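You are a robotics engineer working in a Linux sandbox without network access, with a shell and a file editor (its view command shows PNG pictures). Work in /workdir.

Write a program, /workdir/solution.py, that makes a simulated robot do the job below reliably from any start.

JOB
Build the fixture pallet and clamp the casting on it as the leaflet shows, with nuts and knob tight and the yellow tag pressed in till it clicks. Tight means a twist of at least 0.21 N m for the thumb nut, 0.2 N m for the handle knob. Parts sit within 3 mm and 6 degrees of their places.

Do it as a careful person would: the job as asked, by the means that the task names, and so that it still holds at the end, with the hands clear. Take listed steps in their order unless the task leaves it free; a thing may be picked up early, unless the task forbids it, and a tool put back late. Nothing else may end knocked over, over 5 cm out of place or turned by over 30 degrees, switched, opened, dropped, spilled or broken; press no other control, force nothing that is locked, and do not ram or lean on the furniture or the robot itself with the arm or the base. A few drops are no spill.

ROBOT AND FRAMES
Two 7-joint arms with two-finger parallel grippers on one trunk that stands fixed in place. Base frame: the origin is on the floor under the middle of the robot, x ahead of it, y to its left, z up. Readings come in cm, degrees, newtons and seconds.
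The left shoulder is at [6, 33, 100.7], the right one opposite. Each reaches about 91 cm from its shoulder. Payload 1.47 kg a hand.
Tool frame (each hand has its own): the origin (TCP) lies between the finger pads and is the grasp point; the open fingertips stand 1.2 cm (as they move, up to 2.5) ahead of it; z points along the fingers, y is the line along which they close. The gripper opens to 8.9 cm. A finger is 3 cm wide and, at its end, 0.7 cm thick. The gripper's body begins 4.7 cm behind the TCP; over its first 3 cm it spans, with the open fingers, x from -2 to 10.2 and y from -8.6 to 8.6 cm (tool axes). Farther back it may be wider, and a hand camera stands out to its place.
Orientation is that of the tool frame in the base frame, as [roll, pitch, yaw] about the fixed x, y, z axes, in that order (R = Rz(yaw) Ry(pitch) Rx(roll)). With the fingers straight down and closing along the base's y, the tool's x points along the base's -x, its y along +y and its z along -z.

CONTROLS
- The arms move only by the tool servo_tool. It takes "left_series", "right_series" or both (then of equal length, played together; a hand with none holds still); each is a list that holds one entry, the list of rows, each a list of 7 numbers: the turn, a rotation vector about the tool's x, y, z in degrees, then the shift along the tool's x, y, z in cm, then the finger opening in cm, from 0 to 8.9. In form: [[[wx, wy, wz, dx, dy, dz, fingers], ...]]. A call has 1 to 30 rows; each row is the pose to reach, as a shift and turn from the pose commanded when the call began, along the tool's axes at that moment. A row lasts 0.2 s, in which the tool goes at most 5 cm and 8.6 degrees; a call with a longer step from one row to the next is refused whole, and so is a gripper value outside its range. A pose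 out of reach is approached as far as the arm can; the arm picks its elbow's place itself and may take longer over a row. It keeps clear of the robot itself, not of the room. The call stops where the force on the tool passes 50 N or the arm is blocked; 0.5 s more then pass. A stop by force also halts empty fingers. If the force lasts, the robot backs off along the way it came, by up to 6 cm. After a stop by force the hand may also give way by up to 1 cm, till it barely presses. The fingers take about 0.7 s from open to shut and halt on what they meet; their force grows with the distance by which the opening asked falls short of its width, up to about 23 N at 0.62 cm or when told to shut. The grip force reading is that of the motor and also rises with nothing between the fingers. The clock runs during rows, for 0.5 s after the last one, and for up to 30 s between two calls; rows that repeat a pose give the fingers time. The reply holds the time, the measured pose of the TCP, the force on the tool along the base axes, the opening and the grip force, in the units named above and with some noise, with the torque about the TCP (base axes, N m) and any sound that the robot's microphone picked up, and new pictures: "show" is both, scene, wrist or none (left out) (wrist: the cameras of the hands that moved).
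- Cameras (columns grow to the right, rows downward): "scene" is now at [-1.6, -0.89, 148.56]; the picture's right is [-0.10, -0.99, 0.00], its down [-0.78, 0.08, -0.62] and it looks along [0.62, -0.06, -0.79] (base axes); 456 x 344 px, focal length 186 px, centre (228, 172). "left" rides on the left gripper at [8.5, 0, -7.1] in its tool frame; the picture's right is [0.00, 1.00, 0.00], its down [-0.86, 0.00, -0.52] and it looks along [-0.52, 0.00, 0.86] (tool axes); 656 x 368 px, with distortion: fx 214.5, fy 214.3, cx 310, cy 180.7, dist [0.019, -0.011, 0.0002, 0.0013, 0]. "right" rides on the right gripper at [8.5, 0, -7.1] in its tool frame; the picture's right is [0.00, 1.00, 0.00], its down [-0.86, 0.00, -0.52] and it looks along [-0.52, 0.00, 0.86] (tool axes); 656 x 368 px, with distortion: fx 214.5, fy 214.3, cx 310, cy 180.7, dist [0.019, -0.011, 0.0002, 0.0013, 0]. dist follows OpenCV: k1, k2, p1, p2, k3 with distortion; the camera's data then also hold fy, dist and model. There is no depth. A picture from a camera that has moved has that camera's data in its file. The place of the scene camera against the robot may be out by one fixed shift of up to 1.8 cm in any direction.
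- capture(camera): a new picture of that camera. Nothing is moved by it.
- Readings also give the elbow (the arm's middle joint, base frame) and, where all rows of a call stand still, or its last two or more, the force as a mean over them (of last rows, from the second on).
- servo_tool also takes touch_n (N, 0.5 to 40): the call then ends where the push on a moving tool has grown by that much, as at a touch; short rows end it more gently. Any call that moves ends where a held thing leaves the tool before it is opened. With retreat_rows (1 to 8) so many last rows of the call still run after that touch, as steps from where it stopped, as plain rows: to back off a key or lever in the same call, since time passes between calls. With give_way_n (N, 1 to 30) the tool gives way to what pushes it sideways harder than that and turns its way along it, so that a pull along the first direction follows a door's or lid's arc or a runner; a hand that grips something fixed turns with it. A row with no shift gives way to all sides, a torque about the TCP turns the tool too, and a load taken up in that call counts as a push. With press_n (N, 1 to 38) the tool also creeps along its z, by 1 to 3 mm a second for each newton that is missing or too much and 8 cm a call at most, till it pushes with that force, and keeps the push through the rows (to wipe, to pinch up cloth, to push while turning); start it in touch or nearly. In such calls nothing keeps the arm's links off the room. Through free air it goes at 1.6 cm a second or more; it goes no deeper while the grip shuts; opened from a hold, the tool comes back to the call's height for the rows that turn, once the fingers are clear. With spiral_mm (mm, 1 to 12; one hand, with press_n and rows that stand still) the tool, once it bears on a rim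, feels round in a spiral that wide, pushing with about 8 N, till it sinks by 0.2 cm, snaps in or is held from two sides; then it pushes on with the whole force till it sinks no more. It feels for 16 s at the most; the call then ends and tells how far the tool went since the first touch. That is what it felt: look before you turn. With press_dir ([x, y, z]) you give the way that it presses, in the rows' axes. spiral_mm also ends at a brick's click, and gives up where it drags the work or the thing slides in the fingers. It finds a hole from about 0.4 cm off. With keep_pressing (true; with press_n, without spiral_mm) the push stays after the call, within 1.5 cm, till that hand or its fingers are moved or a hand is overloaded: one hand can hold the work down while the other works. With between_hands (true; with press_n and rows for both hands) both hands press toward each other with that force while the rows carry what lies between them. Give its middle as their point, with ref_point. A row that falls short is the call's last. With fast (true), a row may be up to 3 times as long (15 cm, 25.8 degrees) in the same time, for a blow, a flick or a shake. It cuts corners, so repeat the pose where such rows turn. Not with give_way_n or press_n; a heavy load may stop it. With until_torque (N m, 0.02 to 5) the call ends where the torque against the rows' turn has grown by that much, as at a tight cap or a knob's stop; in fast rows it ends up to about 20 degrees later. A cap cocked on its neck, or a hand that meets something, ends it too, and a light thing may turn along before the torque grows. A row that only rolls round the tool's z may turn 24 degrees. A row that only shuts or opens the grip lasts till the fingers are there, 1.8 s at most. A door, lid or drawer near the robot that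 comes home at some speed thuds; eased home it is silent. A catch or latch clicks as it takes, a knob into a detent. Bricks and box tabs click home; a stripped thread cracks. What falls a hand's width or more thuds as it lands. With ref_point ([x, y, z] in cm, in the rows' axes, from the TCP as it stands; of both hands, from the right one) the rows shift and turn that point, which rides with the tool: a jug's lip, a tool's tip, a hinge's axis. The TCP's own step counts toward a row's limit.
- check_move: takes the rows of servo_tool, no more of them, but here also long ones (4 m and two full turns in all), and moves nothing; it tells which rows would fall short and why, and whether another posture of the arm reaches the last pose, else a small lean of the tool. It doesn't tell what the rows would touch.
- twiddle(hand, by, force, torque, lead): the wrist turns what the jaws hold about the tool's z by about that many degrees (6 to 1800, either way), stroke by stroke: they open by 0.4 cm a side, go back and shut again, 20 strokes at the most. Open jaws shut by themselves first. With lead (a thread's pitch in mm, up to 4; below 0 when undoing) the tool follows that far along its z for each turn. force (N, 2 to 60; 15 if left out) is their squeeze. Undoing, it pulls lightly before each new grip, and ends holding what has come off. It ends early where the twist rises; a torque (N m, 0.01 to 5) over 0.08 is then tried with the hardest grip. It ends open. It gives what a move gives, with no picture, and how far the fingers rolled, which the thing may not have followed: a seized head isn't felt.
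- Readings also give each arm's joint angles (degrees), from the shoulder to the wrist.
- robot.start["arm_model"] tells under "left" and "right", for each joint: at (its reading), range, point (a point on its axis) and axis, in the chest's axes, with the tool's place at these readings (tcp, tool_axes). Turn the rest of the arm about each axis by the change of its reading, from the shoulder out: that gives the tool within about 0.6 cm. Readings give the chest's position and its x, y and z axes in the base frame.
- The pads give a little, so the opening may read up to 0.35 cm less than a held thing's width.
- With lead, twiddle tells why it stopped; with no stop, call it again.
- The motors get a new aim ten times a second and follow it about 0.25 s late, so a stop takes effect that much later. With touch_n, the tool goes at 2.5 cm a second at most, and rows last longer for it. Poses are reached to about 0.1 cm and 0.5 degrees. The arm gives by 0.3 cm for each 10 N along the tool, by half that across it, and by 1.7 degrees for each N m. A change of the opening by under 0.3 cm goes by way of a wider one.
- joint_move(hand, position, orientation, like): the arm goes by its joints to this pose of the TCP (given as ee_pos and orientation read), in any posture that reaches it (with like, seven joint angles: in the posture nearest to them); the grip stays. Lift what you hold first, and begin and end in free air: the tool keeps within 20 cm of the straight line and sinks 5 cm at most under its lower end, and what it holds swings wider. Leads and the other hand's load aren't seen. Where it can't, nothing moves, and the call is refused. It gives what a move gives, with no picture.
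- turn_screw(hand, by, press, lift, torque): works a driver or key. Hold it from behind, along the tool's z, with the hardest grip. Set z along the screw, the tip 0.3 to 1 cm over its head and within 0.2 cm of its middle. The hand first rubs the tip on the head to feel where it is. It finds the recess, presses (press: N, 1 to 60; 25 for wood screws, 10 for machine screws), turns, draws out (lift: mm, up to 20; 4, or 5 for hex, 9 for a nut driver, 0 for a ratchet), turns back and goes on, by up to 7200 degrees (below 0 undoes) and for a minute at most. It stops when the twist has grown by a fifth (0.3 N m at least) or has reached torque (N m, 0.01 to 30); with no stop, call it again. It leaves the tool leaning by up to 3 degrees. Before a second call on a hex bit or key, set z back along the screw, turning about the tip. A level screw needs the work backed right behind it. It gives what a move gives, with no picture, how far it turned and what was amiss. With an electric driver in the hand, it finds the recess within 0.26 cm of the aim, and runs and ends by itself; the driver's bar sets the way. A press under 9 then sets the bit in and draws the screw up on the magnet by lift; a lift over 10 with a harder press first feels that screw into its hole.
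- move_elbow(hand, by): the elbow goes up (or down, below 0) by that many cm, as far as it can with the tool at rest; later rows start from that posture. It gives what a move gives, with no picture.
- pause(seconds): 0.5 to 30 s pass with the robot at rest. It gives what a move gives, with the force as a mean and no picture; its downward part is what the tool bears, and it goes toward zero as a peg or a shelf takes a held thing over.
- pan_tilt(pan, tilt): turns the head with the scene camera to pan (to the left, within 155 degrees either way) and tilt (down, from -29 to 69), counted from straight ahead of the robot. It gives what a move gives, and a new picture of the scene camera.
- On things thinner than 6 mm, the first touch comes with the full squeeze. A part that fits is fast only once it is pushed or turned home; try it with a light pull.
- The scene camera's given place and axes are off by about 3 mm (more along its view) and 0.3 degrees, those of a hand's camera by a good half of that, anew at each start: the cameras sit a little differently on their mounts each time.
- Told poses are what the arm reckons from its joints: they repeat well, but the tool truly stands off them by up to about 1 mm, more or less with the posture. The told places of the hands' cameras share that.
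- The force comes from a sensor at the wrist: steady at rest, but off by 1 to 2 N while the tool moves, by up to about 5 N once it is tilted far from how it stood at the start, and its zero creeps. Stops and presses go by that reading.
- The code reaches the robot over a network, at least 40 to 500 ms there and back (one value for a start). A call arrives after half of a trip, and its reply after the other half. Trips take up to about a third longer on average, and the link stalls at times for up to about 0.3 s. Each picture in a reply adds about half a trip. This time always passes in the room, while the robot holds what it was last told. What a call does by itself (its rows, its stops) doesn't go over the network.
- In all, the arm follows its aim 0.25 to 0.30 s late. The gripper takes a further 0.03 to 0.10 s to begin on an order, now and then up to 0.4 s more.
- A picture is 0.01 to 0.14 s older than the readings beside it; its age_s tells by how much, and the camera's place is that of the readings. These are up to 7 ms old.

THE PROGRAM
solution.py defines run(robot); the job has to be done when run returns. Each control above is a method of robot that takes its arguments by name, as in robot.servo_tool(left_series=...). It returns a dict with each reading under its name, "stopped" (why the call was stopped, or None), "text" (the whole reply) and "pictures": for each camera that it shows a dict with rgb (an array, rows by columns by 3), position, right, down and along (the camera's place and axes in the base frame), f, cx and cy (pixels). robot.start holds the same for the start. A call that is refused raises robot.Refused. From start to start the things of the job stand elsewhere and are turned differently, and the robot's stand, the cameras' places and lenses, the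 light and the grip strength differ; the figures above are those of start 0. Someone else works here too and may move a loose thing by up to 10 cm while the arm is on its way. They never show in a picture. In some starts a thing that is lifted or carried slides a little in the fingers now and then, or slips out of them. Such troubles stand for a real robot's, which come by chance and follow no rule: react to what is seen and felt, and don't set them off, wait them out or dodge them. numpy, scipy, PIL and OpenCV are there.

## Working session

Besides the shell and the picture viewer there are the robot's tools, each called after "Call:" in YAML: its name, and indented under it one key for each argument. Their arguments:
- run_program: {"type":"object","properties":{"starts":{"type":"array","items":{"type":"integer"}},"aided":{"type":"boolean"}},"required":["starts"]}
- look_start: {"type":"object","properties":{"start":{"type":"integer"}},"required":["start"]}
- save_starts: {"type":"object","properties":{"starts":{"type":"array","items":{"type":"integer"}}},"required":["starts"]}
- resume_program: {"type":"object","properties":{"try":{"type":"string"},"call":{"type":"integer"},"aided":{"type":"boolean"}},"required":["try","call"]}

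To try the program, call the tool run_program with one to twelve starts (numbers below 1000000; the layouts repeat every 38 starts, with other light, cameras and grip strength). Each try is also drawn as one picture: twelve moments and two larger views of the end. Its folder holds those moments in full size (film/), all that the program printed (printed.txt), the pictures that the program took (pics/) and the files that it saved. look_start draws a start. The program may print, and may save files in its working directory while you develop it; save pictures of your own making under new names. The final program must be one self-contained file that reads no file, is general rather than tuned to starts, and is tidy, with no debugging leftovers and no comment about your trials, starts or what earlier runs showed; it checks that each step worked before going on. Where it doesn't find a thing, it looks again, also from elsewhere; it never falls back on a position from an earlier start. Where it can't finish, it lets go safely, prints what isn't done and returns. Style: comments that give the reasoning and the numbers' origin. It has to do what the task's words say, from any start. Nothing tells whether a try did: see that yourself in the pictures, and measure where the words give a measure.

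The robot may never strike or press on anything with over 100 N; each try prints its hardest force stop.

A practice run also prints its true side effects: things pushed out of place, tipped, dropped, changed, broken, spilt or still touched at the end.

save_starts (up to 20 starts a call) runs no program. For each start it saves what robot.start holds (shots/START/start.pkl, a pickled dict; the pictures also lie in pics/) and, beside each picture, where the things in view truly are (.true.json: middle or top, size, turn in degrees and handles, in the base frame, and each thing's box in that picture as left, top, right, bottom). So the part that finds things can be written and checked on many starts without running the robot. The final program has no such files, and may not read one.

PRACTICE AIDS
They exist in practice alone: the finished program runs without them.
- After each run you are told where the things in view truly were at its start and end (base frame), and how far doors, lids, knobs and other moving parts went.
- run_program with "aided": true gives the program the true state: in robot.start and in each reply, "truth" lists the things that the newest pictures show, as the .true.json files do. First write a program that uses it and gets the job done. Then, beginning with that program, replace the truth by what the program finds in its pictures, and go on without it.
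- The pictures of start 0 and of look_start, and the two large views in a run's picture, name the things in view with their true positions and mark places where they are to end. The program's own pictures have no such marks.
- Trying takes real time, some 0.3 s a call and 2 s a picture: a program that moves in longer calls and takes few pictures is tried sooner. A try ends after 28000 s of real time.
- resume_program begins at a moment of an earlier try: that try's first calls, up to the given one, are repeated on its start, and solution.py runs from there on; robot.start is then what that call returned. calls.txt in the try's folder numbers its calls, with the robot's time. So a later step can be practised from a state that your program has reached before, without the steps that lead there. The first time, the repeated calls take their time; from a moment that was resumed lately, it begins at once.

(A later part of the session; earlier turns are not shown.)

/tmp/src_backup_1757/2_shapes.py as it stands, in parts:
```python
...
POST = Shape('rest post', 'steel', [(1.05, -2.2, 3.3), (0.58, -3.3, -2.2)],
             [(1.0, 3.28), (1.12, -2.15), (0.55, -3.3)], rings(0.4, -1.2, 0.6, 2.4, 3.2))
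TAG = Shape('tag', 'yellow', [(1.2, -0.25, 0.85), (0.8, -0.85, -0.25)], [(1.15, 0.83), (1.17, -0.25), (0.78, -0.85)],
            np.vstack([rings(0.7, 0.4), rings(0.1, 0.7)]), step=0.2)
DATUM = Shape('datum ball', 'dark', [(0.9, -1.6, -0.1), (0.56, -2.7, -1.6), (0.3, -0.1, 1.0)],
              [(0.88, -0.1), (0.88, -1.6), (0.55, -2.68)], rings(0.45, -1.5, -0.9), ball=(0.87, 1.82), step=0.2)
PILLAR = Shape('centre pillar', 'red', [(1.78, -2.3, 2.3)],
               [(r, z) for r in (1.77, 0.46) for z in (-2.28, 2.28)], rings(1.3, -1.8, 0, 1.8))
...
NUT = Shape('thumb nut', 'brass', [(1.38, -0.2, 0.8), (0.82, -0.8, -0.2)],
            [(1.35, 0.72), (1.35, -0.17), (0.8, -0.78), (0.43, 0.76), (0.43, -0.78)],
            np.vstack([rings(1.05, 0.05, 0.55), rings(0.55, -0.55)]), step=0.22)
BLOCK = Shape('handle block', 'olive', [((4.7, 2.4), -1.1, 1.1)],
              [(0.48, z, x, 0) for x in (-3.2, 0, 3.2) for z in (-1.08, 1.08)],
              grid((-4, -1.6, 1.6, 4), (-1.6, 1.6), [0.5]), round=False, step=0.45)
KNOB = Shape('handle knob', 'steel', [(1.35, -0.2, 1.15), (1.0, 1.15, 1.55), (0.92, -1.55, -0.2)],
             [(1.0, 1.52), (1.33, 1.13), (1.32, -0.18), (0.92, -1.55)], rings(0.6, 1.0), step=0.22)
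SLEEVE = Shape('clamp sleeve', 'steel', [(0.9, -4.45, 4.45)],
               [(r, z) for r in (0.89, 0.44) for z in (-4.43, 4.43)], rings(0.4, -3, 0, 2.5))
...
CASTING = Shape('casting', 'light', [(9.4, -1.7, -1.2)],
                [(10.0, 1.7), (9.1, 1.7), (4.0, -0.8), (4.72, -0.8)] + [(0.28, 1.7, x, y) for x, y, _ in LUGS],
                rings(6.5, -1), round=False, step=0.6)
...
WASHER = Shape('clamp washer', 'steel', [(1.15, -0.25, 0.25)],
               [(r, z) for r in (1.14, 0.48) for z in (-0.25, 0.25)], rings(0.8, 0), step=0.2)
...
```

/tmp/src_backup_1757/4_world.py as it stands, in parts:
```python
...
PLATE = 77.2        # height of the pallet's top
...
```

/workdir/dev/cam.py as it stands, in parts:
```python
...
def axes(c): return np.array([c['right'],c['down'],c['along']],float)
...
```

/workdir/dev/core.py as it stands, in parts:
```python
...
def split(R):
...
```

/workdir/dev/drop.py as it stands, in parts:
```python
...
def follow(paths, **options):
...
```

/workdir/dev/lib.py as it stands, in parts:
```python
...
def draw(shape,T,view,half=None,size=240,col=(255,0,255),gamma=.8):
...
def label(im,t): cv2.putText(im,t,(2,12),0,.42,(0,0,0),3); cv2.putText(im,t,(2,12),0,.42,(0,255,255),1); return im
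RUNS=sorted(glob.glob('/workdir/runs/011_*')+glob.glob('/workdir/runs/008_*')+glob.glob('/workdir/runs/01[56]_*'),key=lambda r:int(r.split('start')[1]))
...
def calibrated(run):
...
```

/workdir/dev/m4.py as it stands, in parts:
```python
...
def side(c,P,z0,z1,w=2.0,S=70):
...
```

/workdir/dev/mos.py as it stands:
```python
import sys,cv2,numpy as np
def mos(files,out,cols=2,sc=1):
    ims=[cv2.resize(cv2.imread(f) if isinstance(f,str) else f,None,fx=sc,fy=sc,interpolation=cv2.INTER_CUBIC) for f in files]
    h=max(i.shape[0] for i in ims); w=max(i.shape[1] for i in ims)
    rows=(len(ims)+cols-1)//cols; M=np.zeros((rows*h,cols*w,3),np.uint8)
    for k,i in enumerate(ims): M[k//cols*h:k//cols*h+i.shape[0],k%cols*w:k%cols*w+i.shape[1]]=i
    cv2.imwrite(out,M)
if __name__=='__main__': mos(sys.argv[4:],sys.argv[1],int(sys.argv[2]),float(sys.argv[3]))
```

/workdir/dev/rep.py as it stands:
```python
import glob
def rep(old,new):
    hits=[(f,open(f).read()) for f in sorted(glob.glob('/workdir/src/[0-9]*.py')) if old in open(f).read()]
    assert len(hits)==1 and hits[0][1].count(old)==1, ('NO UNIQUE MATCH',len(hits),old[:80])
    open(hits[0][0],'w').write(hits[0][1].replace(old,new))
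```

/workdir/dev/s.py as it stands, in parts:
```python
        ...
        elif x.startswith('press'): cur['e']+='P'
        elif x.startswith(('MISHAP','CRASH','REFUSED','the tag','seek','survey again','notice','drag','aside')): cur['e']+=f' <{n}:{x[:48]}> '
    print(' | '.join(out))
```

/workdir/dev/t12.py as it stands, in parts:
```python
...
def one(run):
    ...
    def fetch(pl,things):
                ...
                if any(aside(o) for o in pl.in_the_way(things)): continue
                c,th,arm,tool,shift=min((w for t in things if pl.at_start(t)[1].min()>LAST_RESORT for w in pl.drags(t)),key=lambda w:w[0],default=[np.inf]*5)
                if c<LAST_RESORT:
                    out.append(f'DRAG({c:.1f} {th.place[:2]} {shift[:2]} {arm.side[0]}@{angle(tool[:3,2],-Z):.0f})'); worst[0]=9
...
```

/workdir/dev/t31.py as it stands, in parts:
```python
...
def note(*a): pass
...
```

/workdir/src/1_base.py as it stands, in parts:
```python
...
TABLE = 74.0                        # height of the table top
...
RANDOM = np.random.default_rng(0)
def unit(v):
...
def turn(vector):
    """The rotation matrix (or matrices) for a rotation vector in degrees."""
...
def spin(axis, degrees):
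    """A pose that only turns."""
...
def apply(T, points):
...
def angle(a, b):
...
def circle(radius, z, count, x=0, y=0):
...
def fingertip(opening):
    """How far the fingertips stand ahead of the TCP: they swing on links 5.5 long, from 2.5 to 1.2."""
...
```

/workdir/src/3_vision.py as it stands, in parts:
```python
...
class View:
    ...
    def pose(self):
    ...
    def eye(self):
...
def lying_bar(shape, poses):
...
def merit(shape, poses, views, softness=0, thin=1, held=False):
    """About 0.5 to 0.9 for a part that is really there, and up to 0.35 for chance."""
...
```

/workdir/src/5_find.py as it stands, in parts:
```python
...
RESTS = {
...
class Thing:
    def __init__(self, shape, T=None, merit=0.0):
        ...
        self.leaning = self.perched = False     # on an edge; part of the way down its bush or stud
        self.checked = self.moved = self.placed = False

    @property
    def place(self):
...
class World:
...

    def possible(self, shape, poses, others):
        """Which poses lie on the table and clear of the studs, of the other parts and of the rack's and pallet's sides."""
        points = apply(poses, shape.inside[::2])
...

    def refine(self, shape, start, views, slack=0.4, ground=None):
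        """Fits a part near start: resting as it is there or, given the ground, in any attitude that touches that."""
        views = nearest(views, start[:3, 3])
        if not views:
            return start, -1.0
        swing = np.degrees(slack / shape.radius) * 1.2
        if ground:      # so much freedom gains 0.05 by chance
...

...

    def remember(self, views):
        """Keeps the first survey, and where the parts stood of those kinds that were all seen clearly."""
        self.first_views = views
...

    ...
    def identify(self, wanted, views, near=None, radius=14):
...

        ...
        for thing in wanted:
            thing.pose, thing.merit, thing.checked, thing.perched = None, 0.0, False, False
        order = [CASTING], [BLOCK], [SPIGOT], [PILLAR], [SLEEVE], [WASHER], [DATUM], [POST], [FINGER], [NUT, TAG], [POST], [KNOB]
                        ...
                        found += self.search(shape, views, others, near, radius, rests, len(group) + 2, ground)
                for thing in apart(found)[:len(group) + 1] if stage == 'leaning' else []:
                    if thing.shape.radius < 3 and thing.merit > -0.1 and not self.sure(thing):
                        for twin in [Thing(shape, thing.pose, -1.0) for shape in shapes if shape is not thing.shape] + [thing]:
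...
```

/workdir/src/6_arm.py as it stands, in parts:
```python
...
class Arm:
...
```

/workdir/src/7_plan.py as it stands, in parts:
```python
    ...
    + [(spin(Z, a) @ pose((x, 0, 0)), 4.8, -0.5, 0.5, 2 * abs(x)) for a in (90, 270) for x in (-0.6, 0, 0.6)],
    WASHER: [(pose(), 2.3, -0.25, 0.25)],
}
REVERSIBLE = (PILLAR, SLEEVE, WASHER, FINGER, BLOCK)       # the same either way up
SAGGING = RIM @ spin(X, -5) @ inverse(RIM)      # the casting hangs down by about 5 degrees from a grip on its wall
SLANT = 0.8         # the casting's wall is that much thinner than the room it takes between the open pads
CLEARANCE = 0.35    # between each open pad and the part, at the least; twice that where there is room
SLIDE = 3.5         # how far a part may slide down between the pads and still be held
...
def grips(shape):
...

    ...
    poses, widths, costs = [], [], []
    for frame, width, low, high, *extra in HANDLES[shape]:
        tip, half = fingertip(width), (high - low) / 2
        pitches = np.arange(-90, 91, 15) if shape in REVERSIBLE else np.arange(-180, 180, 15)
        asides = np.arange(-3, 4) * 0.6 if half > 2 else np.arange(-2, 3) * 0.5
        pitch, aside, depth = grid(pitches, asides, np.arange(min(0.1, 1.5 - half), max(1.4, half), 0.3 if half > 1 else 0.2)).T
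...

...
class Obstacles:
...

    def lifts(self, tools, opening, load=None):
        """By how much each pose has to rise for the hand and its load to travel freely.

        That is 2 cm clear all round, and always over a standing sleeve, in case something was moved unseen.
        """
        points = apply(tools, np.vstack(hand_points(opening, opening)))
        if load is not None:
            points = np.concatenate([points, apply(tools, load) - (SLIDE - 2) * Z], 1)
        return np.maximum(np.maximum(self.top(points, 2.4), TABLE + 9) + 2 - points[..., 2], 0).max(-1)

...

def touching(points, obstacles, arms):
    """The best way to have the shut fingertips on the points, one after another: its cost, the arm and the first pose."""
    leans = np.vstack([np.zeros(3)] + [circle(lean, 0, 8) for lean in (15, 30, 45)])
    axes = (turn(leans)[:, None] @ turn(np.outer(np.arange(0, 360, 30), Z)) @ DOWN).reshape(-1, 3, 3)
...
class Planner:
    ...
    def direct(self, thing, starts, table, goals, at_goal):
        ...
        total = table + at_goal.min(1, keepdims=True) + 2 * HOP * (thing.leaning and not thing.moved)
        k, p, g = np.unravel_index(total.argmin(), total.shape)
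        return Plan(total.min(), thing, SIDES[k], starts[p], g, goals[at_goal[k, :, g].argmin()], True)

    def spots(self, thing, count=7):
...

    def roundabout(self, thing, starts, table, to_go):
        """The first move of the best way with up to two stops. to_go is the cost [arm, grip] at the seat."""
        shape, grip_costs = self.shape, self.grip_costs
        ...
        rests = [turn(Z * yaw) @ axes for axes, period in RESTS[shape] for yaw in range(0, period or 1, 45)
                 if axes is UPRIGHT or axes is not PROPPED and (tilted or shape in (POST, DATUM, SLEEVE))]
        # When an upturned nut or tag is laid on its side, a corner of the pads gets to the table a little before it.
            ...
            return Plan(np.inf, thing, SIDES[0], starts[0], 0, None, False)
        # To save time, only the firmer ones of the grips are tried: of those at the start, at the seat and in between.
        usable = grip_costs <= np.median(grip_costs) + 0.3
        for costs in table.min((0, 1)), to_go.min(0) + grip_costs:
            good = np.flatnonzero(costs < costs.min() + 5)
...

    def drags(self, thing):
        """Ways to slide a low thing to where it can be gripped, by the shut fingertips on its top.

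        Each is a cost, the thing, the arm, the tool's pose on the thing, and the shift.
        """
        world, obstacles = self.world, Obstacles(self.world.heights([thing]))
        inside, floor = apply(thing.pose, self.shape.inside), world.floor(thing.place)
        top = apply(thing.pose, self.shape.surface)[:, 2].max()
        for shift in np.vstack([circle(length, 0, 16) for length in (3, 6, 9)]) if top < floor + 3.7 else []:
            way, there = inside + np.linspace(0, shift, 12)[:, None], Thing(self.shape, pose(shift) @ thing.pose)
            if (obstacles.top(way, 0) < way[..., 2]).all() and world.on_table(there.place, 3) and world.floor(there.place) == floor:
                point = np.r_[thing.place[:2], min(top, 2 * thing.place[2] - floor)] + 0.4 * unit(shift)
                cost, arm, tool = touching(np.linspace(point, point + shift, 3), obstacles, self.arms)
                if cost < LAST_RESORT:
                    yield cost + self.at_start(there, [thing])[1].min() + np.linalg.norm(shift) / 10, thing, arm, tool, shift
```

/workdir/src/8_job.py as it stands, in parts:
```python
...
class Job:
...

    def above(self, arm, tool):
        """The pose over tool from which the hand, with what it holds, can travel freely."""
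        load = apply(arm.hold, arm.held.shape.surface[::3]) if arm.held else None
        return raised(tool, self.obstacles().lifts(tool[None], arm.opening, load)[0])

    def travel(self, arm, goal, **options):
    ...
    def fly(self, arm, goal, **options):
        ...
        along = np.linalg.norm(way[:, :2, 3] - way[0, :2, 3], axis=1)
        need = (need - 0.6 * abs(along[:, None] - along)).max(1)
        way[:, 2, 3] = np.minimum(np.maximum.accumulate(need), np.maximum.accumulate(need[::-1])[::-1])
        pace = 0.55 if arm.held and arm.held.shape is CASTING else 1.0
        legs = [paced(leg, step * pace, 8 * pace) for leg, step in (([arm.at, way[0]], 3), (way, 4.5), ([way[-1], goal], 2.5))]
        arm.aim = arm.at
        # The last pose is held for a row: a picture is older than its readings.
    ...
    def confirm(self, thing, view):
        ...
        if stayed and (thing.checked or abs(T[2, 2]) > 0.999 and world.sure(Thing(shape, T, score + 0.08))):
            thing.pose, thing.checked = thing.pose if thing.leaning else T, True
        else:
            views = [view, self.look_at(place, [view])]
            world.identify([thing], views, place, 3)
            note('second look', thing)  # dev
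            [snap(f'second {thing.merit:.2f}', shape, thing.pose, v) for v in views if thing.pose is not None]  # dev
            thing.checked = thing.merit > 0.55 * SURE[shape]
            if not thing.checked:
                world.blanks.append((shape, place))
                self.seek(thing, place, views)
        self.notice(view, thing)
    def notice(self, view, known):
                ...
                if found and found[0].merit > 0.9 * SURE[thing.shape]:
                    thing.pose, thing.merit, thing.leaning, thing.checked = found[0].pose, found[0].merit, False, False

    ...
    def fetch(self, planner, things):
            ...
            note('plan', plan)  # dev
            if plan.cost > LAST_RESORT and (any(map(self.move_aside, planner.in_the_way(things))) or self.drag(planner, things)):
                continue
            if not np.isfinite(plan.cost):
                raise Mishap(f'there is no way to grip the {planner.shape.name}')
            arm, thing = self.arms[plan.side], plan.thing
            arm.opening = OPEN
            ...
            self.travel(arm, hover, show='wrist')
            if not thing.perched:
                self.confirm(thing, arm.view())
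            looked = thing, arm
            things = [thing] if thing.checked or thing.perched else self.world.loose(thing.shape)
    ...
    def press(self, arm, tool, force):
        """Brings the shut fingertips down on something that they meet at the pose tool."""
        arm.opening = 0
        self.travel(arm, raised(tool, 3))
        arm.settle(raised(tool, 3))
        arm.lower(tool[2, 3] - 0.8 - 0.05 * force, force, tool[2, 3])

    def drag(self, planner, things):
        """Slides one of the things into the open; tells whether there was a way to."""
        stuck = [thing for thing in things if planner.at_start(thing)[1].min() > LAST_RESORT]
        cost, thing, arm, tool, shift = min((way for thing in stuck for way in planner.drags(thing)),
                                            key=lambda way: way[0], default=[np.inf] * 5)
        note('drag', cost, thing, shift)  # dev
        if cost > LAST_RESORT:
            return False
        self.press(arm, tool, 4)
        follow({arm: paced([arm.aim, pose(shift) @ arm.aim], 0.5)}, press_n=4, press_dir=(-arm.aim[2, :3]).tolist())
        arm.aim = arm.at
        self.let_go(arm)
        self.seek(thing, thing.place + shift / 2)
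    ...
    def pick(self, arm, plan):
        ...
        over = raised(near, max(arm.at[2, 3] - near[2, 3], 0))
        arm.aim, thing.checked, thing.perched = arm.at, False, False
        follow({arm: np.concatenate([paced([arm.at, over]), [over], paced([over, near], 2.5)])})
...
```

View /tmp/v.png

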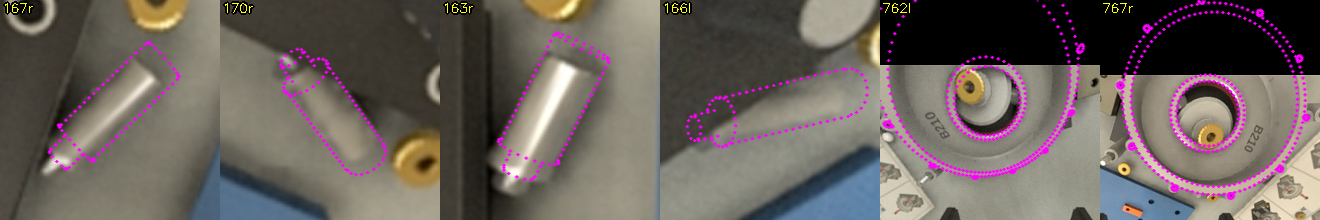

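```bash
cd /workdir/dev; cat > /tmp/e.py <<'EOF'
from rep import rep
rep("""        views = nearest(views, start[:3, 3])
        if not views:
            return start, -1.0
""", """        views = nearest([view for view in views if not self.screened(start[:3, 3], view.eye)], start[:3, 3])
        if not views:
            return start, -1.0
""")
rep('''    def possible(self, shape, poses, others):
''', '''    def screened(self, place, eye):
        """Whether the plate is in the line of sight."""
        return place[2] < PLATE and self.floor(place + (eye - place) * (PLATE - place[2]) / (eye[2] - place[2]), CASTING) == PLATE

    def possible(self, shape, poses, others):
''')
rep('''    def remember(self, views):
''', '''    def caught(self, views):
        """The casting, if it has come down on the studs or with its hole over the spigot: no map of heights tells how."""
        middle = self.on_pallet((0, 0, 8))
        views = nearest(views, middle) or views
        poses = pose(middle + RANDOM.normal(0, 2.5, (60000, 3)), turn(RANDOM.normal(0, 15, (60000, 3)) * (1, 1, 0)))
        T, score = fit(CASTING, poses[merit(CASTING, poses, views, 3, 4).argmax()], views, (1, 1, 1, 5, 5, 5), rounds=12)
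        return Thing(CASTING, T, score - 0.1)

    def remember(self, views):
''')
rep('''                for thing in apart(found)[:len(group) + 1] if stage == 'leaning' else []:
''', '''                if stage == 'askew' and CASTING in kinds:
                    found.append(self.caught(views))
                for thing in apart(found)[:len(group) + 1] if stage == 'leaning' else []:
''')
# grips from end to end
rep('''    WASHER: [(pose(), 2.3, -0.25, 0.25)],
}
''', '''    WASHER: [(pose(), 2.3, -0.25, 0.25)],
}
# A part that has rolled against something can often still be taken by its two ends.
ENDS = {shape: [(spin(X, 90), shape.high - shape.low, -radius, radius, 0.5)]
        for shape, radius in ((POST, 0.58), (TAG, 0.8), (DATUM, 0.56), (PILLAR, 1.5), (NUT, 0.8), (KNOB, 0.9))}
''')
rep('''    for frame, width, low, high, *extra in HANDLES[shape]:
        tip, half = fingertip(width), (high - low) / 2
        pitches = np.arange(-90, 91, 15) if shape in REVERSIBLE else np.arange(-180, 180, 15)
''', '''    for frame, width, low, high, *extra in HANDLES[shape] + ENDS.get(shape, []):
        tip, half = fingertip(width), (high - low) / 2
        pitches = [0] if frame[2, 1] else np.arange(-90, 91, 15) if shape in REVERSIBLE else np.arange(-180, 180, 15)
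''')
rep("if axes is UPRIGHT or axes is not PROPPED and (tilted or shape in (POST, DATUM, SLEEVE))]",
    "if axes is UPRIGHT or abs(axes[2, 2]) % 1 < 0.01 and (tilted or shape in (POST, DATUM, SLEEVE))]")
rep('''    def roundabout(self, thing, starts, table, to_go):
''', '''    def roundabout(self, thing, starts, table, to_go, thorough=False):
''')
rep('''        # To save time, only the firmer ones of the grips are tried: of those at the start, at the seat and in between.
        usable = grip_costs <= np.median(grip_costs) + 0.3
''', '''        # To save time, the firmer ones of the grips are tried first: of those at the start, at the seat and in between.
        usable = (grip_costs <= np.median(grip_costs) + 0.3) | thorough
''')
rep('''        k, p, g = np.unravel_index(total.argmin(), total.shape)
        stop = onward[k, :, g].argmin()
''', '''        if total.min() > LAST_RESORT and not thorough:
            return self.roundabout(thing, starts, table, to_go, True)
        k, p, g = np.unravel_index(total.argmin(), total.shape)
        stop = onward[k, :, g].argmin()
''')
rep('''    def drags(self, thing):
        """Ways to slide a low thing to where it can be gripped, by the shut fingertips on its top.

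        Each is a cost, the thing, the arm, the tool's pose on the thing, and the shift.
        """
        world, obstacles = self.world, Obstacles(self.world.heights([thing]))
        inside, floor = apply(thing.pose, self.shape.inside), world.floor(thing.place)
        top = apply(thing.pose, self.shape.surface)[:, 2].max()
        for shift in np.vstack([circle(length, 0, 16) for length in (3, 6, 9)]) if top < floor + 3.7 else []:
            way, there = inside + np.linspace(0, shift, 12)[:, None], Thing(self.shape, pose(shift) @ thing.pose)
            if (obstacles.top(way, 0) < way[..., 2]).all() and world.on_table(there.place, 3) and world.floor(there.place) == floor:
                point = np.r_[thing.place[:2], min(top, 2 * thing.place[2] - floor)] + 0.4 * unit(shift)
                cost, arm, tool = touching(np.linspace(point, point + shift, 3), obstacles, self.arms)
                if cost < LAST_RESORT:
                    yield cost + self.at_start(there, [thing])[1].min() + np.linalg.norm(shift) / 10, thing, arm, tool, shift''',
'''    def nudges(self, thing):
        """Ways to make a thing fit to be gripped with the shut fingertips: a low one is slid with them on its top,
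        and the block is pushed over if it stands on its side.

        Each is a cost, the thing, the arm, the tool's first pose, the shift, and the force to press down with.
        """
        world, obstacles = self.world, Obstacles(self.world.heights([thing]))
        inside, floor = apply(thing.pose, self.shape.inside), world.floor(thing.place, self.shape)
        top = apply(thing.pose, self.shape.surface)[:, 2].max()
        if self.shape is BLOCK and top > floor + 4.5 and abs(thing.pose[2, 2]) < 0.3:
            for way in np.outer((1, -1), unit(thing.pose[:3, 2] * (1, 1, 0))):
                point, there = np.r_[thing.place[:2], top - 0.9] - 3.2 * way, thing.place + 3.5 * way
                cost, arm, tool = touching(np.linspace(point, point + 4 * way, 3), obstacles, self.arms, 15)
                cost += 2 * (obstacles.top(there, 3) > floor + 0.1) + 10 * (not world.on_table(there, 5))
                yield cost, thing, arm, tool, 4 * way, 0
        for shift in np.vstack([circle(length, 0, 16) for length in (3, 6, 9)]) if top < floor + 3.7 else []:
            # What it lies against may seem to overlap it, so the first bit of the way isn't checked.
            way, there = inside + np.linspace(1.2 * unit(shift), shift, 12)[:, None], Thing(self.shape, pose(shift) @ thing.pose)
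            if (obstacles.top(way, 0) < way[..., 2]).all() and world.on_table(there.place, 3) and world.floor(there.place) == floor:
                point = np.r_[thing.place[:2], min(top, 2 * thing.place[2] - floor)] + 0.4 * unit(shift)
                cost, arm, tool = touching(np.linspace(point, point + shift, 3), obstacles, self.arms)
                if np.isfinite(cost):
                    after = min(self.at_start(there, [thing])[1].min(), LAST_RESORT + np.hypot(*there.place[:2]) / 3)
                    yield cost + after + np.linalg.norm(shift) / 10, thing, arm, tool, shift, 4''')
rep('''def touching(points, obstacles, arms):
''', '''def touching(points, obstacles, arms, most=45):
''')
rep("[circle(lean, 0, 8) for lean in (15, 30, 45)])", "[circle(lean, 0, 8) for lean in range(15, most + 1, 15)])")
rep('''    def drag(self, planner, things):
        """Slides one of the things into the open; tells whether there was a way to."""
        stuck = [thing for thing in things if planner.at_start(thing)[1].min() > LAST_RESORT]
        cost, thing, arm, tool, shift = min((way for thing in stuck for way in planner.drags(thing)),
                                            key=lambda way: way[0], default=[np.inf] * 5)
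        note('drag', cost, thing, shift)  # dev
        if cost > LAST_RESORT:
            return False
        self.press(arm, tool, 4)
        follow({arm: paced([arm.aim, pose(shift) @ arm.aim], 0.5)}, press_n=4, press_dir=(-arm.aim[2, :3]).tolist())
        arm.aim = arm.at
''', '''    def nudge(self, planner, things, to_beat):
        """Slides one of the things into the open or pushes it over; tells whether there was a way to."""
        cost, thing, arm, tool, shift, force = min((way for thing in things for way in planner.nudges(thing)),
                                                   key=lambda way: way[0], default=[np.inf] * 6)
        note('nudge', cost, thing, shift)  # dev
        if not cost < to_beat - HOP:
            return False
        self.press(arm, tool, force)
        options = dict(press_n=force, press_dir=(-arm.aim[2, :3]).tolist()) if force else dict(touch_n=10)
        follow({arm: paced([arm.aim, pose(shift) @ arm.aim], 0.5)}, **options)
        arm.aim = arm.at
''')
rep('''        """Brings the shut fingertips down on something that they meet at the pose tool."""
''', '''        """Brings the shut fingertips down on something that they meet at the pose tool; without a force, just to there."""
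''')
rep("arm.lower(tool[2, 3] - 0.8 - 0.05 * force, force, tool[2, 3])", "arm.lower(tool[2, 3] - (force and 0.8 + 0.05 * force), force or 5, tool[2, 3])")
rep('''            if plan.cost > LAST_RESORT and (any(map(self.move_aside, planner.in_the_way(things))) or self.drag(planner, things)):
                continue
            if not np.isfinite(plan.cost):
                raise Mishap(f'there is no way to grip the {planner.shape.name}')
''', '''            if plan.cost > LAST_RESORT:
                unsure = [thing for thing in things if not (thing.checked or thing.perched or self.world.sure(thing))]
                for thing in unsure:
                    self.confirm(thing, self.look_at(thing.place))
                if unsure or any(map(self.move_aside, planner.in_the_way(things))) or self.nudge(planner, things, plan.cost):
                    continue
            if not np.isfinite(plan.cost):
                self.world.blanks += [(thing.shape, thing.place) for thing in things]
                raise Mishap(f'there is no way to grip the {planner.shape.name}')
''')
rep('''            if not thing.perched:
                self.confirm(thing, arm.view())
''', '''            if not thing.perched and thing.checked < 2:
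                self.confirm(thing, arm.view())
''')
rep('''            thing.pose, thing.checked = thing.pose if thing.leaning else T, True
        else:
            views = [view, self.look_at(place, [view])]
''', '''            thing.pose, thing.checked = thing.pose if thing.leaning else T, 1
        else:
            views, before = [view, self.look_at(place, [view])], thing.checked
''')
rep('''            thing.checked = thing.merit > 0.55 * SURE[shape]
            if not thing.checked:
                world.blanks.append((shape, place))
''', '''            if thing.merit > 0.55 * SURE[shape]:
                thing.checked = 1 + before * (np.linalg.norm(thing.place - place) < 0.7)
            else:
                world.blanks.append((shape, place))
''')
rep('''        self.checked = self.moved = self.placed = False
''', '''        self.moved = self.placed = False
        self.checked = 0    # 1 after a close look; 2 if that was doubted, but it was then found in the same place again
''')
rep("thing.pose, thing.merit, thing.checked, thing.perched = None, 0.0, False, False", "thing.pose, thing.merit, thing.checked, thing.perched = None, 0.0, 0, False")
rep("found[0].pose, found[0].merit, False, False", "found[0].pose, found[0].merit, False, 0")
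rep("arm.aim, thing.checked, thing.perched = arm.at, False, False", "arm.aim, thing.checked, thing.perched = arm.at, 0, False")
# gentler carry
rep('''    def lifts(self, tools, opening, load=None):
        """By how much each pose has to rise for the hand and its load to travel freely.

        That is 2 cm clear all round, and always over a standing sleeve, in case something was moved unseen.
        """
''', '''    def lifts(self, tools, opening, load=None, least=9):
        """By how much each pose has to rise for the hand and its load to travel freely.

        That is 2 cm clear all round, and of anything least high: a standing sleeve may have been moved unseen.
        """
''')
rep("self.top(points, 2.4), TABLE + 9) + 2", "self.top(points, 2.4), TABLE + least) + 2")
rep('''    def above(self, arm, tool):
        """The pose over tool from which the hand, with what it holds, can travel freely."""
        load = apply(arm.hold, arm.held.shape.surface[::3]) if arm.held else None
        return raised(tool, self.obstacles().lifts(tool[None], arm.opening, load)[0])
''', '''    def lifts(self, arm, tools):
        """A part is carried low, since it bounces and rolls far if it falls from high; unless another one is missing."""
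        if not arm.held:
            return self.obstacles().lifts(tools, arm.opening)
        missing = sum(thing.pose is None for thing in self.world.things) > 1
        return self.obstacles().lifts(tools, arm.opening, apply(arm.hold, arm.held.shape.surface[::3]), 9 if missing else 2)

    def above(self, arm, tool):
        """The pose over tool from which the hand, with what it holds, can travel freely."""
        return raised(tool, self.lifts(arm, tool[None])[0])
''')
rep('''        load = apply(arm.hold, arm.held.shape.surface[::3]) if arm.held else None
        need = way[:, 2, 3] + self.obstacles().lifts(way, arm.opening, load)
''', '''        if arm.held:
            way[1:-1, 2, 3] = way[[0, -1], 2, 3].min()
        need = way[:, 2, 3] + self.lifts(arm, way)
''')
rep("need = (need - 0.6 * abs(along[:, None] - along)).max(1)", "need = (need - (1.2 if arm.held else 0.6) * abs(along[:, None] - along)).max(1)")
rep('''        pace = 0.55 if arm.held and arm.held.shape is CASTING else 1.0
        legs = [paced(leg, step * pace, 8 * pace) for leg, step in (([arm.at, way[0]], 3), (way, 4.5), ([way[-1], goal], 2.5))]
''', '''        pace, swing = (1, 8) if not arm.held else (0.55, 4.5) if arm.held.shape is CASTING else (0.65, 8)
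        legs = [paced(leg, step * pace, swing) for leg, step in (([arm.at, way[0]], 3), (way, 4.5), ([way[-1], goal], 2.5))]
''')
EOF
PYTHONPATH=. python /tmp/e.py; sed -i 's/c,th,arm,tool,shift=min((w for t in things if pl.at_start(t)\[1\].min()>LAST_RESORT for w in pl.drags(t)),key=lambda w:w\[0\],default=\[np.inf\]\*5)/c,th,arm,tool,shift,_=min((w for t in things for w in pl.nudges(t)),key=lambda w:w[0],default=[np.inf]*6)/; s/if c<LAST_RESORT:/if c<p.cost-HOP:/' t12.py; sed -i "s/'drag','aside'/'drag','nudge','aside'/" s.py
cat > q.py <<'EOF'
from t31 import *
for s in RESTS:
    h,w,c=grips(s); print(s.name,len(h),{round(float(k),1):int((w==k).sum()) for k in set(w)},f'{c.min():.2f}')
for a in ['019_start1:16:15:36,-18','019_start9:5:4:45,0','019_start1:18:17:45,-28','019_start13:10:9:67,48','019_start19:10:9:72,30','019_start19:4:3:83,2','019_start9:6:5:84,6','019_start13:3:3:67,-13']:
    run,n,k,c=a.split(':'); W,arms=load(run,n); st=STEPS[int(k)]; c=np.array(eval(c)); t0=time.time()
    th=min((t for t in W.loose(st.shape) if t.pose is not None),key=lambda t:np.linalg.norm(t.place[:2]-c),default=None)
    if th is None: print(a,'none'); continue
    pl=Planner(W,arms,st.shape,st); p=pl.best([th]); print(a,th.shape.name,th.place,th.pose[:3,2],f'start {pl.at_start(th)[1].min():.1f} best {p.cost:.1f} w {p.width:.1f} {time.time()-t0:.0f}s',end=' ')
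    if p.cost>LAST_RESORT:
        w=min(pl.nudges(th),key=lambda w:w[0],default=None); print('nudge',w and (round(float(w[0]),1),w[2].side,angle(w[3][:3,2],-Z).round(),w[4]),f'{time.time()-t0:.0f}s',end='')
    print()
EOF
python q.py
```

```text
rest post 1354 {2.1: 1324, 6.6: 30} 0.00
tag 790 {1.7: 30, 2.4: 760} 0.00
datum ball 760 {1.8: 730, 5.4: 30} 0.00
centre pillar 698 {3.5: 678, 4.6: 20} 0.00
locating spigot 778 {3.4: 32, 7.9: 746} 0.00
thumb nut 792 {1.6: 30, 2.8: 762} 0.00
handle block 220 {4.8: 220} 0.00
handle knob 771 {2.7: 746, 3.1: 25} 0.00
clamp sleeve 1270 {1.8: 1270} 0.00
casting 2 {2.0: 2} 0.00
clamp finger 3332 {1.8: 836, 4.8: 2496} 0.00
clamp washer 455 {2.3: 455} 0.00
019_start1:16:15:36,-18 clamp finger [ 36.07 -18.6   74.9 ] [-1.   -0.06  0.  ] start 0.5 best 7.5 w 4.8 8s 
019_start9:5:4:45,0 tag [ 47.49 -12.24  76.8 ] [ 0.71 -0.71  0.  ] start 0.5 best inf w 2.4 7s nudge (1.3, 'right', np.float64(0.0), array([3., 0., 0.])) 10s
019_start1:18:17:45,-28 clamp washer [ 45.23 -27.89  75.85] [0. 0. 1.] start 2.5 best 2.9 w 2.3 0s 
019_start13:10:9:67,48 handle block [67.37 47.71 76.4 ] [ 0.78 -0.63  0.  ] start inf best inf w 4.8 1s nudge (0.3, 'left', np.float64(0.0), array([ 3.12, -2.51,  0.  ])) 1s
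019_start19:10:9:72,30 handle block [72.46 30.15 76.4 ] [0.83 0.56 0.  ] start inf best inf w 4.8 1s nudge (1.1, 'left', np.float64(15.0), array([-3.31, -2.25, -0.  ])) 1s
019_start19:4:3:83,2 rest post [83.21  1.81 75.05] [ 0.51 -0.86  0.  ] start inf best inf w 2.1 1s nudge (7.1, 'left', np.float64(45.0), array([-4.24, -4.24,  0.  ])) 3s
019_start9:6:5:84,6 datum ball [84.29  6.06 74.9 ] [0.04 1.   0.  ] start inf best inf w 1.8 1s nudge (64.8, 'left', np.float64(30.0), array([-2.12, -2.12,  0.  ])) 1s
019_start13:3:3:67,-13 rest post [ 67.07 -13.05  75.05] [1.   0.02 0.  ] start 1.5 best 7.4 w 6.6 6s /workdir/dev/q.py:10: DeprecationWarning: Conversion of an array with ndim > 0 to a scalar is deprecated, and will error in future. Ensure you extract a single element from your array before performing this operation. (Deprecated NumPy 1.25.)
  w=min(pl.nudges(th),key=lambda w:w[0],default=None); print('nudge',w and (round(float(w[0]),1),w[2].side,angle(w[3][:3,2],-Z).round(),w[4]),f'{time.time()-t0:.0f}s',end='')
```

```bash
cd /workdir/dev; cat > /tmp/e.py <<'EOF'
from rep import rep
rep("""        cost, thing, arm, tool, shift, force = min((way for thing in things for way in planner.nudges(thing)),
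""", """        stuck = [thing for thing in things if planner.at_start(thing)[1].min() > LAST_RESORT]
        cost, thing, arm, tool, shift, force = min((way for thing in stuck for way in planner.nudges(thing)),
""")
EOF
PYTHONPATH=. python /tmp/e.py; cat > q.py <<'EOF'
from t31 import *
flat=Obstacles(np.full((650,1000),TABLE,np.float32))
for shape in (TAG,NUT,KNOB,DATUM):
  holds,w,gc=grips(shape); tabs={}
  for name,axes,up in (('up',UPRIGHT,0),('lying',LYING,0),('propped',PROPPED,0),('inv',INVERTED,0),('lying+',LYING,.75),('up+.3',UPRIGHT,.3),('bevel',ON_BEVEL,0)):
    P=np.concatenate([variants(shape,raised(pose((50,0,TABLE),turn(Z*y)@axes),up-(shape.surface@axes.T)[:,2].min())) for y in range(0,360,45)])
    tabs[name]=handling(shape,P,flat,12).min((0,1))
  print(shape.name)
  for a,b in (('lying','up'),('lying','up+.3'),('propped','up'),('inv','lying'),('inv','lying+'),('bevel','lying')):
    c=tabs[a]+tabs[b]+gc; g=c.argmin(); print('  ',a,b,np.isfinite(c).sum(),f'{c.min():.1f} gc {gc[g]:.1f}',holds[g][:3,3],angle(holds[g][:3,2],-Z).round())
EOF
python q.py
```

```text
tag
   lying up 0 inf gc 1.1 [-1.    0.   -1.89] 180.0
   lying up+.3 3 2.4 gc 0.9 [-1.53  0.    1.95] 30.0
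   propped up 27 1.2 gc 0.4 [1.05 0.   2.06] 45.0
   inv lying 0 inf gc 1.1 [-1.    0.   -1.89] 180.0
   inv lying+ 1 3.7 gc 1.7 [-1.57  0.   -1.76] 120.0
   bevel lying 93 0.5 gc 0.1 [-1.92  0.   -0.21] 105.0
thumb nut
   lying up 3 2.7 gc 0.7 [1.63 0.   1.82] 60.0
   lying up+.3 5 2.2 gc 0.7 [1.63 0.   1.82] 60.0
   propped up 32 1.1 gc 0.2 [-0.51  0.    2.21] 15.0
   inv lying 1 4.0 gc 1.7 [-1.56  0.   -1.75] 120.0
   inv lying+ 1 3.6 gc 1.7 [-1.56  0.   -1.75] 120.0
   bevel lying 122 0.4 gc 0.0 [-1.71  0.   -0.16] 105.0
handle knob
   lying up 14 1.7 gc 0.2 [1.71 0.   1.46] 60.0
   lying up+.3 19 1.7 gc 0.2 [1.62 0.   0.83] 60.0
   propped up 123 0.8 gc 0.0 [-0.69  0.    1.67] 30.0
   inv lying 1 2.7 gc 0.8 [-1.64  0.   -1.05] 120.0
   inv lying+ 8 2.0 gc 0.5 [-0.87  0.   -1.18] 120.0
   bevel lying 122 0.4 gc 0.0 [-1.72  0.    0.02] 105.0
datum ball
   lying up 3 2.5 gc 1.0 [-1.87  0.    0.38] 30.0
   lying up+.3 5 2.2 gc 0.7 [-1.77  0.    0.21] 30.0
   propped up 72 0.9 gc 0.1 [1.27 0.   0.42] 45.0
   inv lying 13 2.1 gc 0.7 [ 1.98  0.   -1.42] 135.0
   inv lying+ 52 1.5 gc 0.1 [ 1.27  0.   -2.12] 135.0
   bevel lying 78 0.6 gc 0.0 [ 2.    0.   -0.85] 90.0
```

```bash
cd /workdir/dev; cat > /tmp/e.py <<'EOF'
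from rep import rep
rep("""        # When an upturned nut or tag is laid on its side, a corner of the pads gets to the table a little before it.
        early = {NUT: 0.55, TAG: 0.75}.get(shape, 0) * (thing.pose[2, 2] < -0.8)
        stops = [variants(shape, raised(pose(spot, axes), early * (abs(axes[2, 2]) < 0.1) - (shape.surface @ axes.T)[:, 2].min()))
                 for spot in spots for axes in rests]
""", """        # When a nut or the tag is turned by a right angle, a corner of the pads gets to the table a little before it.
        laid, stood = {NUT: 0.55, TAG: 0.75}.get(shape, 0) * (thing.pose[2, 2] < -0.8), 0.3 * (shape is TAG and thing.pose[2, 2] < 0.3)
        heights = [(laid if abs(axes[2, 2]) < 0.1 else stood) - (shape.surface @ axes.T)[:, 2].min() for axes in rests]
        stops = [variants(shape, pose(spot + height * Z, axes)) for spot in spots for axes, height in zip(rests, heights)]
""")
EOF
PYTHONPATH=. python /tmp/e.py; cd ..; (cd dev; python t31.py 019_start9:5:4:45,0; timeout 500 python t12.py 0 1 4 9 13 19 21 36 7 28) 2>&1 | cut -c1-400
```

```text
019_start9:5:4:45,0 tag [ 47.49 -12.24  76.8 ] [ 0.71 -0.71  0.  ] start [0.54 0.5 ] 629 in the open [0.   0.03] best 6.781080711616154 goal [0.4  0.64]
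0 63,-4: tag:r3.8[30,30] ball:r3.5[15,15] nut:r4.3[1,60](r300@0) nut:l6.8[1,30]>l2.7[30,30](l120@30) nut:r5.5>r2.9[60,30](r285@0) hops 2 23s
1 58,1: fing:l4.6[30,60] hops 0 21s
4 63,11: ball:r4.5[45,45] slee:r4.7[45,45] nut:r5.1[15,15]>l1.9[15,15](l270@0) nut:r7.3[14,15]>r3.9[60,30](l300@0) hops 2 27s
7 63,6: post:r4.3[45,45] ball:r3.7[45,45] slee:r3.9[45,45] fing:r7.4[45,45]>r1.6 hops 1 12s
9 63,6: ball:l10.4[45,45]>r3.6[45,45] pill:r6.5[15,15]>r2.7[60,30] slee:r3.9[45,45] fing:l4.1[15,15] fing:l6.0[28,0]>l1.8 nut:l4.0[15,15](l135@15) hops 3 19s
13 68,1: ball:r9.2>r4.9[45,45] slee:r4.5[45,45] wash:l4.1[30,30] nut:r5.1>l2.9[30,30](l105@30) hops 2 24s
19 63,16: tag:l9.9[45,45]>l6.7[45,45]>l1.4 ball:l8.5[30,30]>l2.7[15,15] slee:l4.1[30,30] hops 3 19s
21 53,11: post:r6.7[15,15]>r3.4[30,60] slee:DRAG(4.0 [44.27 -2.22] [3. 0.] r@15)<pre fing r4.8>l3.0[30,30] hops 2 18s
28 63,1: post:r4.0[45,45] ball:r4.1[60,60] pill:r8.2[21,15]>r2.8[45,45] fing:l3.5[30,30] hops 1 13s
36 53,11: slee:DRAG(4.3 [43.07 -2.55] [-5.54  2.3 ] l@15)<pre fing l4.7><pre nut r4.0>r2.9[30,30] nut:r8.9[45,45]>r3.1[60,30](l300@0) hops 3 21s
```

```bash
cd /workdir/dev; cat t8.py | head -40; timeout 570 python t8.py 2>&1 | cut -c1-250
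```

```text
from lib import *
cv2.setNumThreads(1)
def one(run):
    views,scene,truth,P,err=calibrated(run); V=views['left']+views['right']
    W=World(P)
    if not os.path.exists(run+'/fix.pkl'):
        scene.told[:3,3]+=P[:3,3]-rough_pallet(scene)[:3,3]
        W.find_rack(V); s=W.find_leaflet(V,scene); pickle.dump((W.rack,W.leaflet),open(run+'/fix.pkl','wb'))
    W.rack,W.leaflet=pickle.load(open(run+'/fix.pkl','rb')); t=time.time()
    W.identify(W.things,V); n=run.split('start')[1]; out=f'{n} {time.time()-t:.0f}s'; last=None; ims=[]
    for th in sorted(W.things,key=lambda t:t.shape.name):
        if th.pose is None: out+=f' {th.shape.name[-4:]}:NONE'; continue
        tr=[x for x in truth if x['name']==th.shape.name and np.linalg.norm(th.place-x['centre'])<.5]; tilt=angle(th.pose[:3,2],Z)
        ok='?' if not tr else '' if min(abs(tr[0]['tilt']-tilt),abs(180-tr[0]['tilt']-tilt))<7 else f'!{tr[0]["tilt"]}'
        if th.shape is CASTING and tr and abs(wrap(tr[0]['yaw']-bearing(th.pose[:3,0]),36))>2: ok+=f"yaw{wrap(tr[0]['yaw']-bearing(th.pose[:3,0]),36):.0f}"
        if th.shape is FINGER and tr and abs(wrap(tr[0]['yaw']-bearing(th.pose[:3,0])))>4: ok+=f"yaw{wrap(tr[0]['yaw']-bearing(th.pose[:3,0])):.0f}"
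        if tilt>1 or th.merit<.8*SURE[th.shape] or ok.startswith(('!','y')):
            out+=f' {th.shape.name[-4:]}:{int(th.merit*100)}'+(f'@{tilt:.0f}' if tilt>1 else '')+'L'*th.leaning+ok
            ims.append(label(draw(th.shape,th.pose,min(V,key=lambda v:np.linalg.norm(v.eye-th.place)+50*(v.free[tuple(np.clip(np.int32(v.project([th.place])[1::-1]).ravel(),0,[367,655]))]==0)),size=150),f'{n} {th.merit:.2f} {tilt:.0f}{ok}'))
    for x in truth:
        if not any(th.pose is not None and th.shape.name==x['name'] and np.linalg.norm(th.place-x['centre'])<.5 for th in W.things): out+=f'\n   MISSED {x["name"]} {x["centre"]} {x["tilt"]}'
    pickle.dump([(th.shape.name,th.pose,th.merit,th.leaning) for th in W.things],open(run+'/found.pkl','wb'))
    return out,ims
if __name__=='__main__':
    from multiprocessing import Pool
    I=[]
    with Pool(2,maxtasksperchild=2) as p:
        for o,ims in p.imap(one,RUNS if len(sys.argv)<2 else [r for r in RUNS if r.split('start')[1] in sys.argv[1:]]): print(o,flush=True); I+=ims
    mos(I,'/tmp/a.png',12)
0 23s  nut:72@28L  nut:50@61  nut:49@90
1 16s nger:63@90
2 16s nger:69@157L
3 31s nger:59@27L  nut:43@90?
4 20s  nut:37@61
5 22s post:60@90 post:50@90
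6 14s
7 23s
8 21s llar:73@90 post:47@90
9 19s llar:82@90 nger:59@28L knob:52@180?
10 15s
11 28s llar:87@90 post:80@90 post:60@90
12 24s  nut:54@46L  nut:46@90
13 14s
14 14s
15 17s  nut:51@61
16 17s
17 17s post:57@90
18 20s nger:62@17L!0
19 22s knob:66@180 tag:39@180!59
20 22s knob:48@147L?
21 36s knob:55@8L? post:56@90
22 41s post:50@90  nut:42@90
23 22s nger:74@154L post:71@90 post:58@90
24 23s llar:73@90 post:51@90
25 17s
26 17s
27 24s
28 27s llar:80@90
29 25s llar:82@90  nut:47@90?
30 18s
31 20s  nut:60@180
32 25s nger:49 knob:70@180?  nut:46@61
33 33s  nut:69@15L!0
34 26s
35 23s  nut:68@24L
36 28s  nut:61@180
37 30s post:42@90
```

```bash
cd /workdir/dev; cat > q.py <<'EOF'
from lib import *
ims=[]
for n,name in ((18,'finger'),(19,'tag'),(19,'knob'),(20,'knob'),(21,'knob'),(9,'knob'),(32,'knob'),(33,'nut')):
    run=[r for r in RUNS if r.endswith(f'start{n}')][0]; views,scene,truth,P,err=calibrated(run); V=views['left']+views['right']
    c=[(T,m,l) for nm,T,m,l in pickle.load(open(run+'/found.pkl','rb')) if name in nm]
    T,m,l=min(c,key=lambda x:x[0][2,2]); shape=[s for s in RESTS if name in s.name][0]
    print(n,name,T[:3,3],[(t['centre'],t['tilt']) for t in truth if name in t['name']])
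    ims+=[label(draw(shape,T,v,size=150,col=c),f'{n} {m:.2f}') for v,c in zip(nearest(V,T[:3,3])[:1]+nearest(V,T[:3,3])[:3],(None,(255,0,255),(255,0,255),(255,0,255)))]
    ims+= [ims[-1]*0]*(-len(ims)%4)
mos(ims,'/tmp/v.png',8)
EOF
python q.py
```

```text
18 finger [ 41.99 -34.27  74.61] [([42.2, -34.4, 74.5], 0), ([58.8, -43.5, 74.5], 0)]
19 tag [ 41.74 -18.37  74.85] [([41.9, -18.3, 75.1], 59)]
19 knob [47.89 45.43 75.55] [([47.9, 45.5, 75.5], 0)]
20 knob [35.23 28.76 75.98] []
21 knob [54.15 57.52 75.83] []
9 knob [46.   36.9  75.55] []
32 knob [30.06 55.67 75.55] []
33 nut [ 67.01 -33.4   75.11] [([35.0, -35.3, 74.8], 0), ([57.7, -31.4, 76.4], 0), ([67.1, -33.6, 74.8], 0)]
```

View /tmp/v.png

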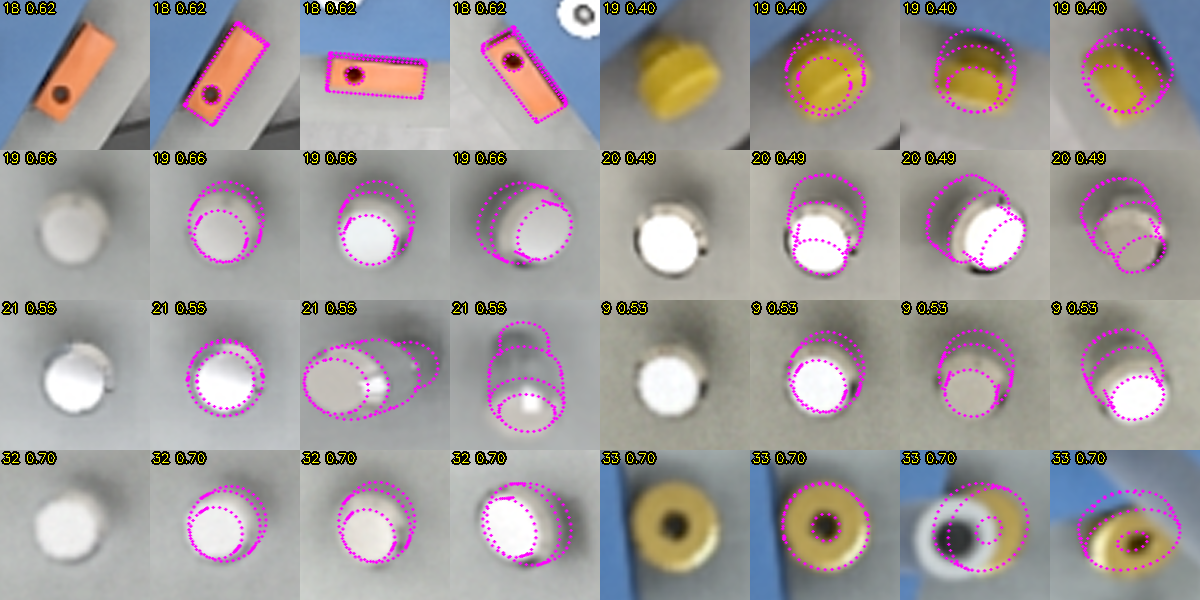

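```bash
cd /workdir/dev; cat > /tmp/e.py <<'EOF'
from rep import rep
rep("    if (lying_bar(shape, poses) or shape is KNOB) and not held:\n", "    if lying_bar(shape, poses) and not held:\n")
rep("How clearly a lying steel bar or the knob stands", "How clearly a lying steel bar or knob stands")
rep("KNOB: 0.5,", "KNOB: 0.42,")
rep("(1.32, -0.18), (0.92, -1.55)], rings", "(1.32, -0.18), (0.92, -1.55), (0.43, -1.55)], rings")
rep(".max() > 0.97):     # hardly a lean", ".max() > 0.95):     # hardly a lean")
EOF
PYTHONPATH=. python /tmp/e.py; python t33.py 019_start9:10:7:KNOB 019_start9:13:14:KNOB,CASTING 019_start13:10:13:KNOB 019_start19:10:10:KNOB 019_start9:3:2:POST; python t8.py 9 18 19 20 21 32 33 22 0 12
```

```text
019_start9:10:7:KNOB 9s
   handle knob [52.63 32.74 75.35] [-0.66 -0.75  0.  ] m0.42 lean False
019_start9:13:14:KNOB,CASTING 15s
   handle knob [47.24 42.56 75.35] [-0.99 -0.15  0.  ] m0.51 lean False
   casting [62.18  8.56 84.07] [-0.2   0.45  0.87] m0.72 lean False
019_start13:10:13:KNOB 8s
   handle knob [52.82 53.7  75.77] [-0.48  0.59 -0.66] m0.54 lean False
019_start19:10:10:KNOB 10s
   handle knob ?
019_start9:3:2:POST 15s
   rest post ?
0 26s  nut:72@28L  nut:50@61  nut:49@90
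9 20s llar:82@90 nger:59@28L
12 25s  nut:54@46L  nut:46@90
18 21s
19 24s tag:39@180!59
20 13s
21 30s post:56@90
22 28s post:50@90  nut:42@90
32 20s nger:49  nut:46@61
33 22s  nut:66@180
```

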